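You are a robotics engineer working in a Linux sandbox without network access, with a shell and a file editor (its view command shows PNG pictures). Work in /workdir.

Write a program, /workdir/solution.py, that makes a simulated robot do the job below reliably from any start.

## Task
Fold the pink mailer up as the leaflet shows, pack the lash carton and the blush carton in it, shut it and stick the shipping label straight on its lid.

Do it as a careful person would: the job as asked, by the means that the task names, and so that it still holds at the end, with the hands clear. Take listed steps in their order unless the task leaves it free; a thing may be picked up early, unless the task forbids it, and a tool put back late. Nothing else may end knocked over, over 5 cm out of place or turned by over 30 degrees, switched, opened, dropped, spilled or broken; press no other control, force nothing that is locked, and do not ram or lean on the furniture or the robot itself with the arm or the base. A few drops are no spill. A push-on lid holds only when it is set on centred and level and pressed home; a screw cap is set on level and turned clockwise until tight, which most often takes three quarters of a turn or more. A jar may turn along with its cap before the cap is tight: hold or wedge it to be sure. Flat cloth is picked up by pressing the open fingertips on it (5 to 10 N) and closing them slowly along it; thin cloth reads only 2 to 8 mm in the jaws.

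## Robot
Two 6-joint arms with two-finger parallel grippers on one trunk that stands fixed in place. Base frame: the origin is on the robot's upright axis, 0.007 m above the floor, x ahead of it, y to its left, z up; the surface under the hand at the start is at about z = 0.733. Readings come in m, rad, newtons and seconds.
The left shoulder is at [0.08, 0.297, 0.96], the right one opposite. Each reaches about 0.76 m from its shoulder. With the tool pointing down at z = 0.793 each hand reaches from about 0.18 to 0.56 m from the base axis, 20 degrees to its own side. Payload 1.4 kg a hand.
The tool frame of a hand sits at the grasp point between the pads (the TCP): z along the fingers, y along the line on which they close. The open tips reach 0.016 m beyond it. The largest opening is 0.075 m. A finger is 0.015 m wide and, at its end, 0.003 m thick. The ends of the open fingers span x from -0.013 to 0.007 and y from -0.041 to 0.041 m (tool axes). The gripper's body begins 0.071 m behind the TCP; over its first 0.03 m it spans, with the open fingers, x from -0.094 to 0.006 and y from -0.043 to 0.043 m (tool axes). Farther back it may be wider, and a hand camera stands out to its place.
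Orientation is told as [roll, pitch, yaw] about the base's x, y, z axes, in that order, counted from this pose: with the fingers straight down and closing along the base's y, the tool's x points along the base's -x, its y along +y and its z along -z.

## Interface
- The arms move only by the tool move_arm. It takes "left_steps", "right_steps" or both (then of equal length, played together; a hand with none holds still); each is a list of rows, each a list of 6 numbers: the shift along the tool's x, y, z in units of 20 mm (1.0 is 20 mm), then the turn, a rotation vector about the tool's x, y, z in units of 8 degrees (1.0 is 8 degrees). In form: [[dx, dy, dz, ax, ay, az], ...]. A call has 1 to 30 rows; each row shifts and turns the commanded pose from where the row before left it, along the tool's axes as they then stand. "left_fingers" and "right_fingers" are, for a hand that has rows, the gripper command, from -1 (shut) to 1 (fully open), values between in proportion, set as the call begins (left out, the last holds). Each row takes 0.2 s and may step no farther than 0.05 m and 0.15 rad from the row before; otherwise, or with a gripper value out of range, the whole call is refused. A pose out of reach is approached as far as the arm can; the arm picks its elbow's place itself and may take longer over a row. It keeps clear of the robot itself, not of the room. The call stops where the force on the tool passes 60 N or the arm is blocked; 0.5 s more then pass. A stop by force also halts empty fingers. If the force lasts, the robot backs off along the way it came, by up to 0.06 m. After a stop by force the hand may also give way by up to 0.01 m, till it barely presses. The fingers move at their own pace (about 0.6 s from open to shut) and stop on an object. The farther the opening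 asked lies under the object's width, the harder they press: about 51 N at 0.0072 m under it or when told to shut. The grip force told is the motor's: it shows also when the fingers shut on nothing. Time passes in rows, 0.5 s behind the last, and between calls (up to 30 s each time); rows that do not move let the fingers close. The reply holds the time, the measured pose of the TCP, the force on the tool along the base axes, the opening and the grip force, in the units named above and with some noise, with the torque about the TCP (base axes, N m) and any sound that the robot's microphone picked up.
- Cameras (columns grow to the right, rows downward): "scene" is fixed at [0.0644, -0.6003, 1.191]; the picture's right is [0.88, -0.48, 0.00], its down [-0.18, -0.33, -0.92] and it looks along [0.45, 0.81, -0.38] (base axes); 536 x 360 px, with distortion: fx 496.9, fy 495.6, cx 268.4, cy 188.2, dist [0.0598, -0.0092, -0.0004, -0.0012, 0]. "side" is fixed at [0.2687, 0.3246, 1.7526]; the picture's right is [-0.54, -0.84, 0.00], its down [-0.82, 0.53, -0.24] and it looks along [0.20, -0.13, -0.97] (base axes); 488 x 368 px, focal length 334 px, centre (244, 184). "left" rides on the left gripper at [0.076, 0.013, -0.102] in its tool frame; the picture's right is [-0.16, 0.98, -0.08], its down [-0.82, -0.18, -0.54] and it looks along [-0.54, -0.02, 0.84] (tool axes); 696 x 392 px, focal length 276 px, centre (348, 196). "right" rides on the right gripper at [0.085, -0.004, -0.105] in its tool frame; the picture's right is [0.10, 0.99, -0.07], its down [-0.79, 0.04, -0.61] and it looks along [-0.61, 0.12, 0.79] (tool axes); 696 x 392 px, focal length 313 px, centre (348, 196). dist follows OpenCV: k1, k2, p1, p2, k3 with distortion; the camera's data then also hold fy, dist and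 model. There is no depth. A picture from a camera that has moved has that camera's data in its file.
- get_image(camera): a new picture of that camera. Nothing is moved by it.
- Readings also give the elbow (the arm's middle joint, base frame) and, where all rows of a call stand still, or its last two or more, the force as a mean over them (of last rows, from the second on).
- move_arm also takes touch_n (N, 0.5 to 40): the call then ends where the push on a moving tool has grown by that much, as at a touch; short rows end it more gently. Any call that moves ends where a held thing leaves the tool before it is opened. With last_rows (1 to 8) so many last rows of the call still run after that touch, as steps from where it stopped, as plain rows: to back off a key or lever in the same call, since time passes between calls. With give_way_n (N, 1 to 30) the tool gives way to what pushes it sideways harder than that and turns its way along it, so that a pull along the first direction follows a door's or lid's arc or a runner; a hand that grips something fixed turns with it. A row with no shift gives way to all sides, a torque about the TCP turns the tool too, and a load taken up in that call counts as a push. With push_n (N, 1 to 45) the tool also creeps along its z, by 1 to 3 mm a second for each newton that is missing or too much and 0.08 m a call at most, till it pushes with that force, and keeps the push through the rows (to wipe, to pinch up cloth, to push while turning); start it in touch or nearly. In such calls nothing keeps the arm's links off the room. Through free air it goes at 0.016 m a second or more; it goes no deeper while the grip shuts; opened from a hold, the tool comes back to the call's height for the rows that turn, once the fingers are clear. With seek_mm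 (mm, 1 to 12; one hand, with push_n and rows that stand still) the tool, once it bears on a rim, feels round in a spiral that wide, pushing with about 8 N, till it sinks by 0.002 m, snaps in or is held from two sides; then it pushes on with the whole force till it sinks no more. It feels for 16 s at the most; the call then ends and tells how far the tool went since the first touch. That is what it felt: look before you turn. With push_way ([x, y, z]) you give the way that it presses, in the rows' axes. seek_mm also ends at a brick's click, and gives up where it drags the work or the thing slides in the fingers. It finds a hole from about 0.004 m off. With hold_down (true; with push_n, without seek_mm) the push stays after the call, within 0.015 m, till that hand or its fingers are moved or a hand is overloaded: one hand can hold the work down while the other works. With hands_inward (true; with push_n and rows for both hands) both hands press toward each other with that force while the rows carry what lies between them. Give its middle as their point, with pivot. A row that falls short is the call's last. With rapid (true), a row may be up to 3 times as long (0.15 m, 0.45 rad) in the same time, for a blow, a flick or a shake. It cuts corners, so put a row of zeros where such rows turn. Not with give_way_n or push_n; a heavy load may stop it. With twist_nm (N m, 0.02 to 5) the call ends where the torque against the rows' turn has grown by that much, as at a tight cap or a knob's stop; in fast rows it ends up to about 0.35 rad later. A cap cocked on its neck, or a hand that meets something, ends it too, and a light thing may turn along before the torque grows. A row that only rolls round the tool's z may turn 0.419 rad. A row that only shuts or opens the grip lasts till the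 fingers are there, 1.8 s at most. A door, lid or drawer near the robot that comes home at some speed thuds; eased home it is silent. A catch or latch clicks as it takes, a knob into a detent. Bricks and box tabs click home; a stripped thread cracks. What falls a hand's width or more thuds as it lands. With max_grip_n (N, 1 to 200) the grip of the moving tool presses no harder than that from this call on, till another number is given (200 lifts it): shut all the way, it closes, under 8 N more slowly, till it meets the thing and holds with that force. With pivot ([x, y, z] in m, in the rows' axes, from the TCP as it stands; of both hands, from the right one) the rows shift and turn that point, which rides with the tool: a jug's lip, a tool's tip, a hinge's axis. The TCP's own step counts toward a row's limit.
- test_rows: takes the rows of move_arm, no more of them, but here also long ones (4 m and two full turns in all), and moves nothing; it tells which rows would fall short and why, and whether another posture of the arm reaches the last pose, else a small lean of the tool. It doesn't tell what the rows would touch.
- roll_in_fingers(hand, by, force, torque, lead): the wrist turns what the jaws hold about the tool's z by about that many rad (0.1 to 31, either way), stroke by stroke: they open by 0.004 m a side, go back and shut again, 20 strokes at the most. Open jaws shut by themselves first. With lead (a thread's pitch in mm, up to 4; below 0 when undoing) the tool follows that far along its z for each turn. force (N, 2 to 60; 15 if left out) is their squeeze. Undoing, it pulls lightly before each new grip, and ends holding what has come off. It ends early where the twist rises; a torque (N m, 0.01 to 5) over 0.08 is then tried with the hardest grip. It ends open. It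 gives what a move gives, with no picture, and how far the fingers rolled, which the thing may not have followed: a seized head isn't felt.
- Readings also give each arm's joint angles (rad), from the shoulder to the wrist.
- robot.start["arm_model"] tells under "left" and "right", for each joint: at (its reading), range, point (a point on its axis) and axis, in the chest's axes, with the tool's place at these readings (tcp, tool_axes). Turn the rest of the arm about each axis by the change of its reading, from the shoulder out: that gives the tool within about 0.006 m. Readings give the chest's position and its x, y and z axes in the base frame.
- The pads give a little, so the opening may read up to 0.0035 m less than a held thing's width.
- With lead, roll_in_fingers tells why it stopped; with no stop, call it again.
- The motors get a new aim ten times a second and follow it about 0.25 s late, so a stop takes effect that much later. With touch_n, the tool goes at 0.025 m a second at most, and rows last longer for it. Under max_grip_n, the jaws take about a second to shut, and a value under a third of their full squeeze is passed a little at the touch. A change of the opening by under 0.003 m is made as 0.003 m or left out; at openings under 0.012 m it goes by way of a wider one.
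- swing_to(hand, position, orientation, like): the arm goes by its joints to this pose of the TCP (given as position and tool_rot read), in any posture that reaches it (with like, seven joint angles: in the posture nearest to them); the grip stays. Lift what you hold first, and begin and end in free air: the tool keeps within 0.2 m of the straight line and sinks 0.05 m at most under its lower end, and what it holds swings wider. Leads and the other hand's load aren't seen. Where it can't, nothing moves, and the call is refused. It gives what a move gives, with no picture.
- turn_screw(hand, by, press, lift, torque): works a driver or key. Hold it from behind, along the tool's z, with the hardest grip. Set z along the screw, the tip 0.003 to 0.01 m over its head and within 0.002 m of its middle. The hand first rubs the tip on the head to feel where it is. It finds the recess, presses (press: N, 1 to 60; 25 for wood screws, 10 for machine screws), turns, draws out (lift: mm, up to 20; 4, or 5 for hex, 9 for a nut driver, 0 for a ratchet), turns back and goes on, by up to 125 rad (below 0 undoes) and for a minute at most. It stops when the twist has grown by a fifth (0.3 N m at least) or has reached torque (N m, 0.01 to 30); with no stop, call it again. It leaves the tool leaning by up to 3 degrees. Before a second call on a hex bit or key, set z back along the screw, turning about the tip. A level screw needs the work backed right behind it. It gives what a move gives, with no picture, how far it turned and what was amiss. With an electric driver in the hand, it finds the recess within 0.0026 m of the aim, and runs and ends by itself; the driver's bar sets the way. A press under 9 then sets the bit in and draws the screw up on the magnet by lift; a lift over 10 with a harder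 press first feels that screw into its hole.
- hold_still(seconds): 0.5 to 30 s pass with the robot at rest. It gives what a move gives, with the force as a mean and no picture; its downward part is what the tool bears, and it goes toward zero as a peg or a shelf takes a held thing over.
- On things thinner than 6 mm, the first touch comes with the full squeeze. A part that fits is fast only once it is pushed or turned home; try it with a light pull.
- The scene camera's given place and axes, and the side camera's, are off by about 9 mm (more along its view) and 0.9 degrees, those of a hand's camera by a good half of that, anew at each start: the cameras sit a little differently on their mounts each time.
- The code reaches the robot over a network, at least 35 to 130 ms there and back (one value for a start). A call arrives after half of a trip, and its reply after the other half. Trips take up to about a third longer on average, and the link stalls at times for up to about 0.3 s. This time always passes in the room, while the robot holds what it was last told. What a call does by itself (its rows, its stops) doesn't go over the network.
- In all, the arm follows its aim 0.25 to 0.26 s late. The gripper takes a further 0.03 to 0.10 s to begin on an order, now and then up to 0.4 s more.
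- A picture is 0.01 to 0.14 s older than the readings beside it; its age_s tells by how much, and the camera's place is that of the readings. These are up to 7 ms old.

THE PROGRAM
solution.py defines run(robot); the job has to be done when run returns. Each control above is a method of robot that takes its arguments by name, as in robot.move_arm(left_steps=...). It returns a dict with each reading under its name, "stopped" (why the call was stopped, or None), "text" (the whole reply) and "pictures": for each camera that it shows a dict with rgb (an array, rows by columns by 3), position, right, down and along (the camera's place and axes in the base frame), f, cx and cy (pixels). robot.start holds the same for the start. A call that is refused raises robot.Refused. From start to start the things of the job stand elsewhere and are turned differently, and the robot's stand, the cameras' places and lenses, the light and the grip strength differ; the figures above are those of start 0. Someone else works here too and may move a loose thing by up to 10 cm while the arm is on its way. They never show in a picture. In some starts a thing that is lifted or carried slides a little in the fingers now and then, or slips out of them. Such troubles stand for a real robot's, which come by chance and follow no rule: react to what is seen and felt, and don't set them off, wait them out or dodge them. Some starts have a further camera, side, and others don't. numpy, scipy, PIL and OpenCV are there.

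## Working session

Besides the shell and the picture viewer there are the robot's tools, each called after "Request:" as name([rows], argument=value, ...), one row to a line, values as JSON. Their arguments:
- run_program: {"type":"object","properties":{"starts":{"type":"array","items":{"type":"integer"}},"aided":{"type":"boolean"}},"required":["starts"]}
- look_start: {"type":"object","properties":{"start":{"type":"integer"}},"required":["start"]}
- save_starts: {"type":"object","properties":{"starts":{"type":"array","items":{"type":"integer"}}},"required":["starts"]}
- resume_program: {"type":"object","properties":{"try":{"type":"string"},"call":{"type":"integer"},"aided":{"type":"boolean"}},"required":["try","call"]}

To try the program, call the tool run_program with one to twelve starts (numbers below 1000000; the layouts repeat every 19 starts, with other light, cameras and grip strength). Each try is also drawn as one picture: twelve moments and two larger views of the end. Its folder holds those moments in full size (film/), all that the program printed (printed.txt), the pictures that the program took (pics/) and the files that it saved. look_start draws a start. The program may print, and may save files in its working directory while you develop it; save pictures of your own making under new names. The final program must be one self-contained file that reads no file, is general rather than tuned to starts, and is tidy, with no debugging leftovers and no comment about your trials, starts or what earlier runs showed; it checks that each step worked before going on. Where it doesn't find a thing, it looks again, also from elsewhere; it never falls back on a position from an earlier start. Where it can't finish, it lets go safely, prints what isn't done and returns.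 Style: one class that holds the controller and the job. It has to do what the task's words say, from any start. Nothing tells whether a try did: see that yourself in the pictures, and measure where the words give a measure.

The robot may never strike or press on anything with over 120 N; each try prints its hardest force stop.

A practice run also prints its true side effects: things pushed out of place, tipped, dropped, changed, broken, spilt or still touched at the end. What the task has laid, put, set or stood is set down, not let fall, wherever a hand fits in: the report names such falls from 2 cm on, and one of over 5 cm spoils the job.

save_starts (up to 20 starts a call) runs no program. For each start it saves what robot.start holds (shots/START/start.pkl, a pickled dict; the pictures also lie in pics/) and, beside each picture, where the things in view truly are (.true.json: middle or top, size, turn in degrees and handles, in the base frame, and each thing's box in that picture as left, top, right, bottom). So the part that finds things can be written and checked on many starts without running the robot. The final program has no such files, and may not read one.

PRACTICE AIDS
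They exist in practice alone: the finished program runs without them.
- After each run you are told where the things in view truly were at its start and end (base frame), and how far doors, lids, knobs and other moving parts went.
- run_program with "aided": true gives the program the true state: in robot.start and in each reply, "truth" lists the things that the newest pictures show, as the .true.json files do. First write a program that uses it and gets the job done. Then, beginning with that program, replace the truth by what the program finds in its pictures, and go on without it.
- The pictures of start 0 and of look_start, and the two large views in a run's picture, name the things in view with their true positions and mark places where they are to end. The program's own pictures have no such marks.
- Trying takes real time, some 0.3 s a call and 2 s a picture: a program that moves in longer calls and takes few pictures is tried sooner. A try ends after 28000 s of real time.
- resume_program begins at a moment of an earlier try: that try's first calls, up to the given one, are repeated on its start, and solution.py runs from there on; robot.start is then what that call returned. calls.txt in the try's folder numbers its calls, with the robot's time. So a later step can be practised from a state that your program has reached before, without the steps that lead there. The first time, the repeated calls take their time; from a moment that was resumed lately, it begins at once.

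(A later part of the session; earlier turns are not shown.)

View /workdir/v/a.png

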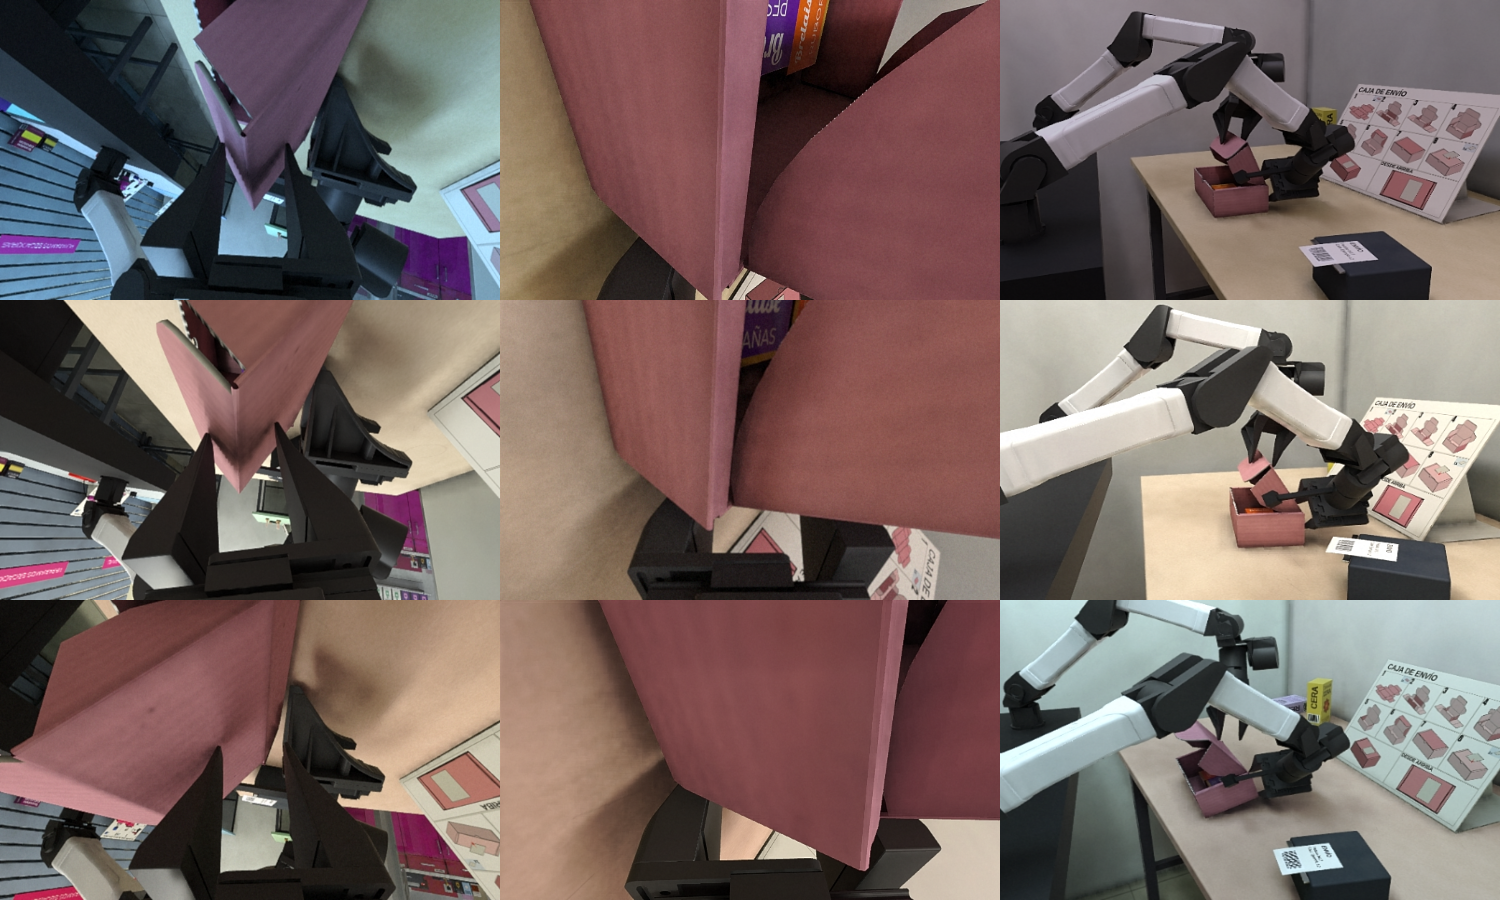

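```bash
cd /workdir && for d in runs/102_* runs/103_*; do echo "${d#runs/}: $(grep -a -A2 '\] 170 ' $d/out.txt | grep -a '170\|seen' | sed -E 's/^\[[^]]*\] //; s/ F\[[^]]*\]//; s/ box.* fw=[0-9]+//; s/ (l|[lr](be|fe|iw|ow|wt))=-?[0-9]+//g; s/ [lr]\[[^]]*\]//' | tr '\n' '|')"; done | grep "|" | cut -c1-220; grep -n "170, 10" src_v7/f_lid.py | cut -c1-200; ls st; python3 - <<'E'
from lib import *
from t74 import job
for s,n in ((309,524),(305,510),(314,462),(316,470),(317,460),(319,540),(307,478),(308,478),(320,477),(321,472)):
    j=job(f'110_start{s}',n); print(s,j.box[:2,3].round(),round(yaw_of(j.box)/DEG),{k:v[1].round().tolist() for k,v in j.cartons.items()},[l for l in open(f'runs/110_start{s}/out.txt') if l.startswith('    lash')][:3][-1].split('ship')[0].replace('  ',' '))
E
```

```text
102_start303: 170 w2.4 llw=4|seen 3% llw=23|170 w2.3 llw=4|seen 3% llw=24|170 w5.8 llw=172|seen 3% llw=94|170 w2.2 llw=94 rlw=3|seen 2% llw=94 rlw=22|170 w2.2 llw=94 rlw=3|seen 2% llw=94 rlw=23|170 w2.2 llw=94 rlw=3|seen
102_start304: 170 w5.8 llw=172|seen 3% lw+9 llw=95|170 w2.2 llw=95 BENT{'r': 3}|seen 3% llw=95 rlw=20|170 w2.3 llw=94 BENT{'r': 3}|seen 3% llw=94 rlw=19|170 w2.3 llw=94 BENT{'r': 3}|seen 3% llw=94 rlw=20|170 w2.3 llw=94 
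102_start307: 170 w2.2 llw=3|seen 3% llw=22|170 w2.2 llw=3|seen 3% llw=21|170 w2.2 llw=3|seen 3% llw=21|170 w5.7 llw=172|seen 3% llw=94|170 w2.2 llw=93 rlw=3|seen 3% llw=93 rlw=22|170 w2.2 llw=93 rlw=3|seen 4% llw=93 rlw
102_start308: 170 w2.2 llw=3|seen 3% llw=23|170 w2.2 llw=4|seen 3% llw=24|170 w2.2 llw=3|seen 3% llw=23|170 w5.9 llw=172|seen 3% lw+9 llw=91|170 w5.9 llw=91 rlw=172|seen 3% llw=91 rlw=93|
102_start310: 170 w2.2 llw=4|seen 4% llw=24|170 w2.2 llw=3|seen 4% llw=22|170 w2.2 llw=3|seen 4% llw=22|170 w2.2 llw=3|seen 4% l+4 llw=22|
102_start311: 170 w2.3 llw=4|seen 4% llw=22|170 w2.2 llw=4|seen 3% llw=22|170 w2.3 llw=4|seen 3% llw=23|170 w2.2 llw=3|seen 4% llw=22|
102_start312: 170 w2.2 llw=3|seen 4% llw=22|170 w2.1 llw=3|seen 3% llw=21|170 w2.2 llw=3|seen 3% llw=22|170 w2.2 llw=3|seen 3% llw=21|
102_start313: 170 w6.1 llw=172|seen 3% lw+7 llw=90|170 w2.0 llw=90 rlw=3|seen 3% llw=90 rlw=22|170 w5.4 llw=90 rlw=172|seen 3% llw=90 rlw=93|
102_start314: 170 w5.6 llw=172|seen 4% llw=71|170 w5.9 llw=172|seen 3% llw=95|170 w5.6 llw=95 rlw=172|seen 3% llw=95 rlw=95|
103_start306: 170 w5.3 llw=172|seen 3% llw=93|170 w5.7 llw=93 rlw=172|seen 2% llw=93 rlw=92|
103_start310: 170 w5.1 llw=172|seen 3% lw+4 llw=92|170 w5.8 llw=92 rlw=172|seen 3% llw=92 rlw=72|
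103_start313: 170 w5.8 llw=172|seen 3% lw+6 llw=90|170 w5.1 llw=90 rlw=172|seen 3% rw+6 llw=90 rlw=94|
103_start315: 170 w5.3 llw=172|seen 3% llw=93|170 w5.0 llw=93 rlw=172|seen 3% llw=93 rlw=95|
103_start316: 170 w5.3 llw=172|seen 4% llw=72|170 w5.9 llw=73 rlw=172|seen 2% llw=73 rlw=93|
103_start317: 170 w5.5 llw=172|seen 2% lw+4 llw=91|170 w4.6 llw=91 rlw=172 BENT{'r': 4}|seen 3% rw+4 llw=91 rlw=90|
103_start320: 170 w5.1 llw=172|seen 4% lw+10 llw=95|170 w5.1 llw=94 rlw=172|seen 3% llw=94 rlw=91|
34:        self.move(fingers={hand: 0}, squeeze=200, **{hand: [point(a, 0, 2, 38, w) for a, w in ((135, 50), (145, 26), (170, 10), (170, 10))]}); status(self, 170, hand); snap(self, "t")
42:        self.move(fingers={hand: 36}, speed=200, **{hand: [self.near(hand, (-170, 10, 220), slant(35, 10), (-1, 0, 0)), self.near(hand, (-115, carry(self.panel("lid"), (0, 270, 0))[1], 215), slant(
ajar.pkl
back.pkl
back0.pkl
blush.pkl
carry.pkl
clamp.pkl
crease.pkl
front.pkl
front0.pkl
hold.pkl
label.pkl
lash.pkl
lean.pkl
lears.pkl
lhold.pkl
llift.pkl
lridge.pkl
lseat.pkl
lside.pkl
lstart.pkl
lwing.pkl
packed.pkl
pinched.pkl
placed.pkl
poseR.pkl
rails.pkl
rears.pkl
rhold.pkl
ridges.pkl
rlid.pkl
rlift.pkl
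room.pkl
rridge.pkl
rseat.pkl
rside.pkl
rstart.pkl
rwing.pkl
shut.pkl
sol.py
swap.pkl
sweep.pk
tray.pkl
tuck.pkl
walls.pkl
wing1.pkl
wing2.pkl
309 [437.  28.] -87 {'lash': [100.0, 49.0], 'blush': [52.0, 51.0]}   lash [25. 3. 11.] -1 0  blush [-54.  3. 12.] -90 0  
305 [437.  25.] -88 {'lash': [91.0, 44.0], 'blush': [54.0, 47.0]}   lash [26. 4. 12.] 0 0  blush [-48.  5. 11.] -89 0  
314 [437.  51.] -89 {'lash': [87.0, 42.0], 'blush': [52.0, 51.0]}   lash [26. 1. 11.] 0 0  blush [-45.  3. 12.] 89 0  
316 [438.  31.] -87 {'lash': [92.0, 45.0], 'blush': [54.0, 54.0]}   lash [28. 2. 11.] 179 0  blush [-48.  1. 12.] -90 0  
317 [443. 103.] -87 {'lash': [100.0, 46.0], 'blush': [54.0, 53.0]}   lash [25. 0. 11.] 0 0  blush [-51.  4. 12.] -179 0  
319 [440.  91.] -87 {'lash': [90.0, 44.0], 'blush': [55.0, 54.0]}   lash [24. 4. 11.] 180 0  blush [-48.  2. 12.] 180 0  
307 [438.  31.] -88 {'lash': [94.0, 46.0], 'blush': [53.0, 50.0]}   lash [21. 1. 11.] 0 0  blush [-363. 168.  8.] 100 0  
308 [448.  80.] -88 {'lash': [93.0, 46.0], 'blush': [56.0, 54.0]}   lash [29. 2. 11.] 179 0  blush [-49.  2. 12.] 90 0  
320 [438.  31.] -87 {'lash': [93.0, 45.0], 'blush': [54.0, 52.0]}   lash [27. 3. 11.] 0 0  blush [-421. 161.  8.] 17 0  
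321 [445.  30.] -89 {'lash': [93.0, 45.0], 'blush': [48.0, 48.0]}   lash [23. 3. 11.] -180 0  blush [-50.  3. 11.] -179 0  
```

```bash
cd /workdir && sed -n '1,/def in_nook/p' src/d_plan.py | head -75; grep -n -A9 "^PLACES\|^WORK" src/a_head.py | cut -c1-200; sed -n '/^def spot/,/^def /p;/^def aimed/,/^def /p;/^def slant/,/^def /p;/^def within_reach/,/^def /p' src/a_head.py
```

```text
    # ---------------------------------------------------------------- making room

    def feeder_gap(self, balls):
        """How far the nearest of the balls is from the feeder and its label."""
        return np.inf if self.label is None else block_gap(balls, self.label @ pose((0, 28, -37)), (61, 71, 38))

    def ease(self, hand, *points):
        """How far, roughly in mm, path points stay from the arm's limits, its body and the feeder; 25 is ample."""
        least = 25
        for tip, _ in points:
            joints, room = arm_joints(hand, tip @ pose(-TIP))
            frames = arm_frames(hand, joints)
            least = min(least, 100 * room - 7, body_gap(frames), self.feeder_gap(arm_balls(frames)))
        return least

    def plan_places(self):
        """Chooses the mailer's pose for each stage: as far right as the feeder lets it and the right hand be."""
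        def first_clear(x, heading, least, most, points, margin):
            for y in np.arange(least, most + 1, 10):
                frame = level_pose(x, y, self.table, (heading - 90) * DEG)
                if self.feeder_gap(np.c_[carry(frame, points), np.zeros(len(points))]) > margin:
                    break
            return frame

        depth = np.clip(carry(self.box, OUTLINE)[:, 0].max() - 295, 345, 400)
        self.places = {"flat": first_clear(depth, 10, max(0, self.middle), 160, OUTLINE, 35),
                       "right": first_clear(420, 0, 50, 220, RIGHT_SWEEP, 26),
                       "left": first_clear(415, 2, 30, 110, [(206, -60, 0), (190, 60, 0)], 42)}
        self.places["lid"] = pose((30, 0, 0)) @ self.places["left"]
        for x in (425, 440, 455):
            self.places["walls"] = first_clear(x, 2, 90, 150, OUTLINE, 50)
            if self.table_margin(carry(self.places["walls"], (-160, -82, 0))) > 25:
                break

    def room_for(self, name, frame, size):
        """How far a carton at a frame is from all that the blank will sweep, the other carton and the table's edge."""
        points = carry(frame, [(x, y, 0) * np.r_[size, 0] for x in (-0.5, 0, 0.5) for y in (-0.5, 0.5)])
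        other, other_size = self.cartons["blush" if name == "lash" else "lash"]
        hubs = np.array([carry(place, HUB) for place in (self.box, *self.places.values())])
        return min(np.linalg.norm(points[:, None] - hubs, axis=2).min() - 260, self.table_margin(points) - 10,
                   block_gap(np.c_[points, np.zeros(6)], other, np.r_[other_size / 2, 20]) - 35)

    def on_table(self, hand, place, push=(0, 0, 0)):
        """The path point for fingers that stand on the table, leaning as far as the arm's reach asks."""
        x, y = place[0] - 60, place[1] - 300 * SIDE[hand]
        return spot(BASE, place, hand_rot(-4 * SIDE[hand], np.clip((450 - np.hypot(x, y)) / 4.5, -25, 0), np.arctan2(y, x) / DEG / 2), push)

    def in_nook(self, hand, nook, facing, poses):
def slant(lean, heading):
    """The direction that leans from straight down toward a heading, both in degrees."""
    return turn(2, heading * DEG) @ [np.sin(lean * DEG), 0, -np.cos(lean * DEG)]


def aimed(along, camera):
def aimed(along, camera):
    """A hand's orientation from the way its fingers point and the side on which its camera stands."""
    along = unit(along)
    closing = unit(np.cross(along, camera))
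    return np.array([np.cross(closing, along), closing, along]).T


def spot(frame, place, rot, push=(0, 0, 0), at=None):
def spot(frame, place, rot, push=(0, 0, 0), at=None):
    """A point of a path, given in a frame: the fingertips' pose, and their force and torque for a push at a point."""
    torque = np.zeros(3) if at is None else np.cross(np.subtract(at, place), push)
    return frame @ pose(place, rot), np.array([push, torque]) @ frame[:3, :3].T


def folded(angles):
def within_reach(hand, tip, joints):
    """The fingertip pose nearest to tip that the arm can take from these joint angles; it gives up orientation first."""
    if arm_joints(hand, tip @ pose(-TIP))[1] >= 0.07:
        return tip

    def misfit(x):
        gap = invert(tip) @ arm_frames(hand, x)[6] @ pose(TIP)
        return np.r_[gap[:3, 3], 30 * to_rotvec(gap[:3, :3])]

    low, high = np.r_[LOW[:2] + 0.07, -1.0, LOW[3:] + 0.07], HIGH - 0.07
    fit = least_squares(misfit, np.clip(joints, low + 0.01, high - 0.01), bounds=(low, high), max_nfev=20, ftol=1e-3)
    return arm_frames(hand, fit.x)[6] @ pose(TIP)


def arm_balls(frames):
```

```bash
cd /workdir && wc -l src/*.py && cat src/f_lid.py && cat src/h_job.py
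```

```text
   421 src/a_head.py
   185 src/b_core.py
   142 src/c_calib.py
   188 src/c_see.py
   116 src/c_track.py
   122 src/d_plan.py
   320 src/e_fold.py
    72 src/f_lid.py
   144 src/f_pack.py
    54 src/g_label.py
   164 src/h_job.py
     4 src/z_run.py
  1932 total

    # ---------------------------------------------------------------- the lid

    def aside(self, hand):
        """A path point beside the tray from which the hand can go in clear of the open lid."""
        return self.near(hand, (-180, -50, 120), slant(40, 0), (-1, -0.4, 0))

    def turn_wing(self, hand):
        """Pinches a wing, pulls the lid upright by it and bends it so that it stays half way in."""
        def point(lid, angle, back=0, pull=0):
            along = turn(1, (11 - angle / 10) * DEG) @ slant(90, -35)
            return self.near(hand, (-108, 184, CARD / 2) - back * along, along, push=(0, -pull, 0), on=self.panel("left wing", lid=lid, wing=angle))

        lid, wing = self.angles["lid"], self.angles[hand + " wing"]
        self.move(fingers={hand: 44}, speed=200, **{hand: [self.aside(hand), point(lid, wing, 75), point(lid, wing)]}); status(self, "astride", hand); snap(self, "t")
        self.grip_card(hand, "lid's wing")
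        if lid < -6:
            self.move(**{hand: [point(lid / 2, wing, 0, 2)] + [point(14, 20, 0, 3)] * 2}); status(self, "upright", hand)
        self.move(**{hand: [point(0, angle) for angle in (35, 60, 85, 102)]}); status(self, "turned", hand); snap(self, "t f")
        self.move(fingers={hand: 44}, **{hand: [point(0, 80), point(0, 60), point(0, 50, 70)]}); status(self, "off", hand)
        self.angles["lid"] = 0

    def fold_wing(self, hand):
        """Pushes a wing on round with one finger and squeezes it on the lid, so that it springs back to square."""
        def point(angle, push=0, gap=3, radius=39, width=66):
            frame = self.panel("left wing", lid=self.angles["lid"] + 2.5 * push * np.cos(angle * DEG), wing=angle)
            place = carry(frame, (-87.2 - radius, 172 + angle / 17, -gap))
            return self.near(hand, place, slant(42, 0), (1, 0, 0), push * frame[:3, 2], (0, width / 2, 0))

        half_round = self.near(hand, (-190, 20, 130), slant(45, 0))
        self.move(fingers={hand: 66}, speed=200, **{hand: [half_round, point(20, 0, 16, 80), point(40, 0, 8, 28)]}); status(self, "at", hand); snap(self, "t")
        self.move(speed=100, **{hand: [point(54, 0.5, 3, 29), point(70, 3, 3, 32), point(90, 3.3, 3, 34)]}); status(self, 90, hand); snap(self, "t")
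        self.move(speed=100, **{hand: [point(115, 3.3, 3, 35), point(135, 3.3, 3, 37)]}); status(self, 135, hand); snap(self, "t f")
        self.move(fingers={hand: 0}, squeeze=200, **{hand: [point(a, 0, 2, 38, w) for a, w in [(135, 50), (145, 26)] + [(170, 10)] * 12]}); status(self, 170, hand); snap(self, "t")
        self.move(fingers={hand: 66}, **{hand: [point(170, 0, 2, 38, 10), point(150, 0, 2, 34, 36), point(120, 0, 2, 34), point(80, 0, 40, 34), half_round, self.aside(hand)]}); status(self, "off", hand)

    def fold_tuck(self, hand):
        def point(angle, lid, back=0):
            along = slant(90, -65)
            return self.near(hand, (-55, 258, CARD / 2) - back * along, along, (-1, 0, 0), on=self.panel("tuck", lid=lid, tuck=angle))
        lid = self.angles["lid"]
        self.move(fingers={hand: 36}, speed=200, **{hand: [self.near(hand, (-170, 10, 220), slant(35, 10), (-1, 0, 0)), self.near(hand, (-115, carry(self.panel("lid"), (0, 270, 0))[1], 215), slant(30, 0), (-1, 0, 0)), point(0, lid)]}); status(self, "at", hand)
        self.grip_card(hand, "tuck flap")
        self.move(**{hand: [point(a, -5) for a in (20, 45, 70, 92)]}); status(self, 90, hand)
        self.move(**{hand: [point(70, -3), point(45, 0)]}); status(self, 45, hand)
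        self.move(fingers={hand: 36}, **{hand: [point(45, 0, back) for back in (0, 0, 50)]}); status(self, "off", hand)

    def shut_lid(self, hand):
        """Takes the corner of lid and tuck between the jaws, swings it in behind the front wall and presses the lid home."""
        def point(panel, radius, lid, tuck, pitch, width, press, gap=0, push=0):
            place = carry(self.panel(panel, lid=lid, tuck=tuck), (-4, 229.2 + radius, -gap))
            return self.near(hand, place, slant(pitch, 90) + [0.58, 0, 0], (-1, 0, 0), (0, push, -press), (0, np.sign(radius) * width / 2, 0))
        on_tuck = lambda lid, tuck, pitch, press, push=0, gap=0: point("tuck", 47, lid, tuck, pitch, 66, press, gap, push)
        on_lid = lambda lid, pitch, width, press, gap=0: point("lid", -34, lid, 0, pitch, width, press, gap)
        other, lid, tuck = OTHER[hand], self.angles["lid"], self.angles["tuck"]
        behind = lambda x=-28, y=64.5, z=31, push=0: self.near(other, (x, y, z), slant(52, 0), push=(0, -push, 0))
        self.move(fingers={other: 52}, speed=200, **{other: [behind(-150, 60, 120), behind(-100, 74, 95), behind(-34, 74, 40), behind()]})
        self.settle(other); status(self, "behind", other)
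        self.move(fingers={hand: 66}, **{hand: [point("tuck", 75, lid, tuck, 25, 66, 0, 20), on_tuck(lid, tuck, 20, 0, gap=12)]}); self.settle(hand); status(self, "over", hand)
        self.move(speed=80, **{hand: [on_tuck(lid + 8, tuck + 2, 20, 0), on_tuck(lid + 15, tuck + 10, 20, 1), on_tuck(lid + 17, tuck + 23, 18, 2.6, 0.8)]}); status(self, 68, hand)
        self.move(speed=80, **{hand: [on_tuck(13 + lid / 2, 86, 10, 4.5, 2)], other: [behind(push=0.8)]}); status(self, 88, hand)
        self.move(speed=80, **{hand: [on_tuck(7, 100, 0, 6, 2.8), on_tuck(5, 112, -8, 6.5, 3)], other: [behind(push=1.2)]}); status(self, "bent", hand); snap(self, "L", 1.2, (0, 0, 120))
        self.move(fingers={hand: 44}, squeeze=200, **{hand: [on_lid(10, -10, 44, 3)] * 2, other: [behind()]}); status(self, "grip", hand); snap(self, "L", 1.2, (0, 0, 120)); [self.look(camera) for camera in self.colours]
        self.move(speed=80, **{hand: [on_lid(a, a - 20, 44, 5) for a in (20, 35, 50)]}); status(self, 50, hand); snap(self, "L", 1.2, (0, 0, 120))
        self.move(speed=80, **{hand: [on_lid(a, a - 20, 44, 5) for a in (60, 68)]}); status(self, 68, hand); snap(self, "L", 1.2, (0, 0, 120))
        self.move(fingers={hand: 48}, **{hand: [on_lid(70, 12, 48, 4.5)]}); status(self, 70, hand); snap(self, "L", 1.2, (0, 0, 120))
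        self.move(fingers={hand: 70}, **{hand: [on_lid(72, 0, 70, 4.5)]}); status(self, 72, hand); snap(self, "L", 1.2, (0, 0, 120))
        self.move(speed=60, **{hand: [on_lid(91, 10, 70, 8)]}); status(self, "shut", hand)
        self.wait(7); status(self, "held", hand)
        self.move(**{hand: [on_lid(91, 10, 70, 0, gap) for gap in (0, 70)]}); status(self, "off", hand)
        self.move(speed=200, **{other: [behind(-40, 72, 45), behind(-100, 72, 110)]})


    # ---------------------------------------------------------------- the job, stage by stage

    def survey(self):
        self.look_round(self.calibrate())
        self.find_label()
        self.plan_places(); dprint({k: v[:2, 3].round().tolist() for k, v in self.places.items()}, self.corner[:2, 3])

    def lay_out(self):
        self.clear_room()
        self.locate(SIDE)
        self.bring_blank()

    def raise_walls(self):
        angles = self.angles
        if max(angles["front"], angles["back"]) < 12:
            self.bring_blank()
            self.bend_back_wall(self.places["walls"])
            self.locate(["left"], {"back": 22, "left back ear": 22})
            require(angles["back"] >= 12, "the back wall stayed flat")
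        if angles["front"] < 20:
            self.raise_front_wall()
        else:
            self.take_front_wall("right", partial(self.on_front_wall, "right", max(40, angles["front"])))
        self.crease_front_wall()
        self.raise_back_wall()
        self.leave_front_wall("right")
        self.locate(SIDE, {"front": 61, "back": 90, "lid": -32, "left back ear": -41, "right back ear": -41, "left front ear": 16})
        require(angles["front"] > 40 and angles["back"] > 70, "a wall sprang back too far")

    def build_side(self, hand):
        angles, outer, inner = self.angles, hand + " outer", hand + " inner"
        self.hold_front_wall(OTHER[hand], self.places[hand])
        self.locate([hand])
        self.heard = []
        if angles[outer] < 75:
            for wall in ("back", "front") * 3:
                if angles[f"{hand} {wall} ear"] < 68:
                    self.fold_ear(hand, wall)
                    self.locate([hand], {f"{hand} {wall} ear": 85})
            require(min(angles[hand + " back ear"], angles[hand + " front ear"]) >= 62, "an ear sprang back too far")
            if angles[outer] < 28:
                if not self.rolled:
                    self.right_back_wall(hand)
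                self.lift_side(hand)
                self.locate([hand], {outer: 44, inner: 0})
                require(angles[outer] >= 28, "the outer wall stayed down")
            self.roll_side(hand)
            self.lock_side(hand)
        for tries in range(3):
            self.locate([hand], {outer: 90, inner: 86})
            require(angles[outer] >= 75, "the inner wall did not lock")
            self.press_ridge(hand)
            if self.clicked() or tries == 2:
                break
            self.lock_side(hand, above=True)
        self.leave_front_wall(OTHER[hand])
        self.locate(SIDE, {outer: 90, inner: 90})
        require(angles[outer] >= 75, "the side came open again")
        loose = set(self.loose_creases()) | {hand + " top"}
        self.rolled.add(hand)
        angles.update(dict.fromkeys(loose - set(self.loose_creases()), 90))

    def pack(self):
        self.move(right=[self.near("right", (-260, -80, 150), slant(20, 25), slant(90, -120))])
        shifts = dict.fromkeys(CARTONS, 0)
        for _ in range(12):
            self.look_into_tray()
            name = next((name for name in CARTONS if self.jut(name) > 5 + 1.5 * shifts[name]), None)
            if name is None:
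                return self.locate(SIDE)
            if self.in_tray(self.cartons[name][0]):
                self.shift_carton(name)
                shifts[name] += 1
            else:
                self.bring_carton(name)
        raise RuntimeError("a carton is not in its place in the tray")

    def bend_flaps(self, hand):
        """Folds the lid's wing on a hand's side; the right hand then creases the tuck flap too."""
        angles, wing = self.angles, hand + " wing"
        self.hold_front_wall(OTHER[hand], self.places["lid"] if hand == "left" else None)
        self.locate([hand])
        if angles[wing] < 40:
            self.turn_wing(hand)
        for _ in range(3):
            if angles[wing] < 83:
                self.fold_wing(hand)
                self.locate([hand], {wing: 85})
        require(angles[wing] >= 83, "the wing sprang back too far")
        if hand == "right":
            self.fold_tuck(hand)
        self.leave_front_wall(OTHER[hand])
        self.locate(SIDE, {"lid": 0, "tuck": 44} if hand == "right" else ())
        require(hand == "left" or angles["tuck"] > 25, "the tuck flap sprang back too far")

    def shut(self):
        if self.angles["lid"] < 25:
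            self.shut_lid("left")
            self.angles["tuck"] = 90
            self.locate(SIDE, {"lid": 90})
        if 68 < self.angles["lid"] <= 86:
            self.move(speed=100, left=[self.on_top(0, -35, *step) for step in ((60,), (0,), (0, 12), (0, 12), (0, 12), (0,), (60,))])
            self.locate(SIDE, {"lid": 90})
        require(self.angles["lid"] > 84, "the lid is not home")

    def stick_label(self):
        if not self.label_on_lid():
            self.lay_label(*self.take_label())
            require(self.label_on_lid(), "the label does not lie straight on the lid")

    def label_on_lid(self):
        views = self.look_from(left=self.on_top(25, 0, 70))
        label = self.trace_label(views, self.box @ pose((0, 0, LID_TOP)), hidden=-99); cartons(self); dprint('on lid', label is not None and ((invert(self.box) @ label)[:2, 3], wrap(yaw_of(label) - yaw_of(self.box)) / DEG))
        self.move(speed=220, left=[self.stand_by("left")])
        return label is not None and abs(wrap(yaw_of(label) - yaw_of(self.box))) < 8 * DEG

    def back_off(self):
        """Puts back what a hand carries, lets go of the mailer and takes both hands clear."""
        for hand in sorted(SIDE, key=lambda name: -self.load[name][0, 2]):
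            with suppress(RuntimeError):
                if hand in self.way_back:
                    self.move(speed=100, **{hand: self.rise(hand, 90) + self.way_back.pop(hand)})
            with suppress(RuntimeError):
                here = self.tip(hand)
                self.move(fingers={hand: min(75, self.opening(hand) + 30)}, **{hand: [(here, SLACK)] * 3})
                self.move(**{hand: [(here @ pose((0, 0, -45)), SLACK)]})
            with suppress(RuntimeError):
                self.move(**{hand: self.rise(hand)})
            with suppress(RuntimeError):
                self.move(**{hand: [self.stand_by(hand)]})

    def stages(self):
        return {"finding the things": self.survey,
                "laying the blank out": self.lay_out,
                "raising the front and back walls": self.raise_walls,
                "folding the right side": partial(self.build_side, "right"),
                "folding the left side": partial(self.build_side, "left"),
                "packing the cartons": self.pack,
                "folding the left wing": partial(self.bend_flaps, "left"),
                "folding the right wing and the tuck flap": partial(self.bend_flaps, "right"),
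                "shutting the lid": self.shut,
                "sticking the label on": self.stick_label}

    def attempt(self, name, stage):
        """Does a stage; after a trouble it backs off, sees how things stand and tries again. Tells whether it worked."""
        for tries in range(4):
            try:
                if tries and self.places:
                    self.locate(SIDE, self.angles)
                stage()
                return True
            except (RuntimeError, self.robot.Refused) as trouble:
                print(f"Trouble while {name}: {trouble}."); troubled(self)
                self.back_off()
        return False

    def work(self):
        stages = self.stages()
        for index, (name, stage) in enumerate(stages.items()):
            if not self.attempt(name, stage):
                print("Not done: " + ", ".join(list(stages)[index:]) + ".")
                return
        print("The mailer is folded, packed, shut and labelled.")
```

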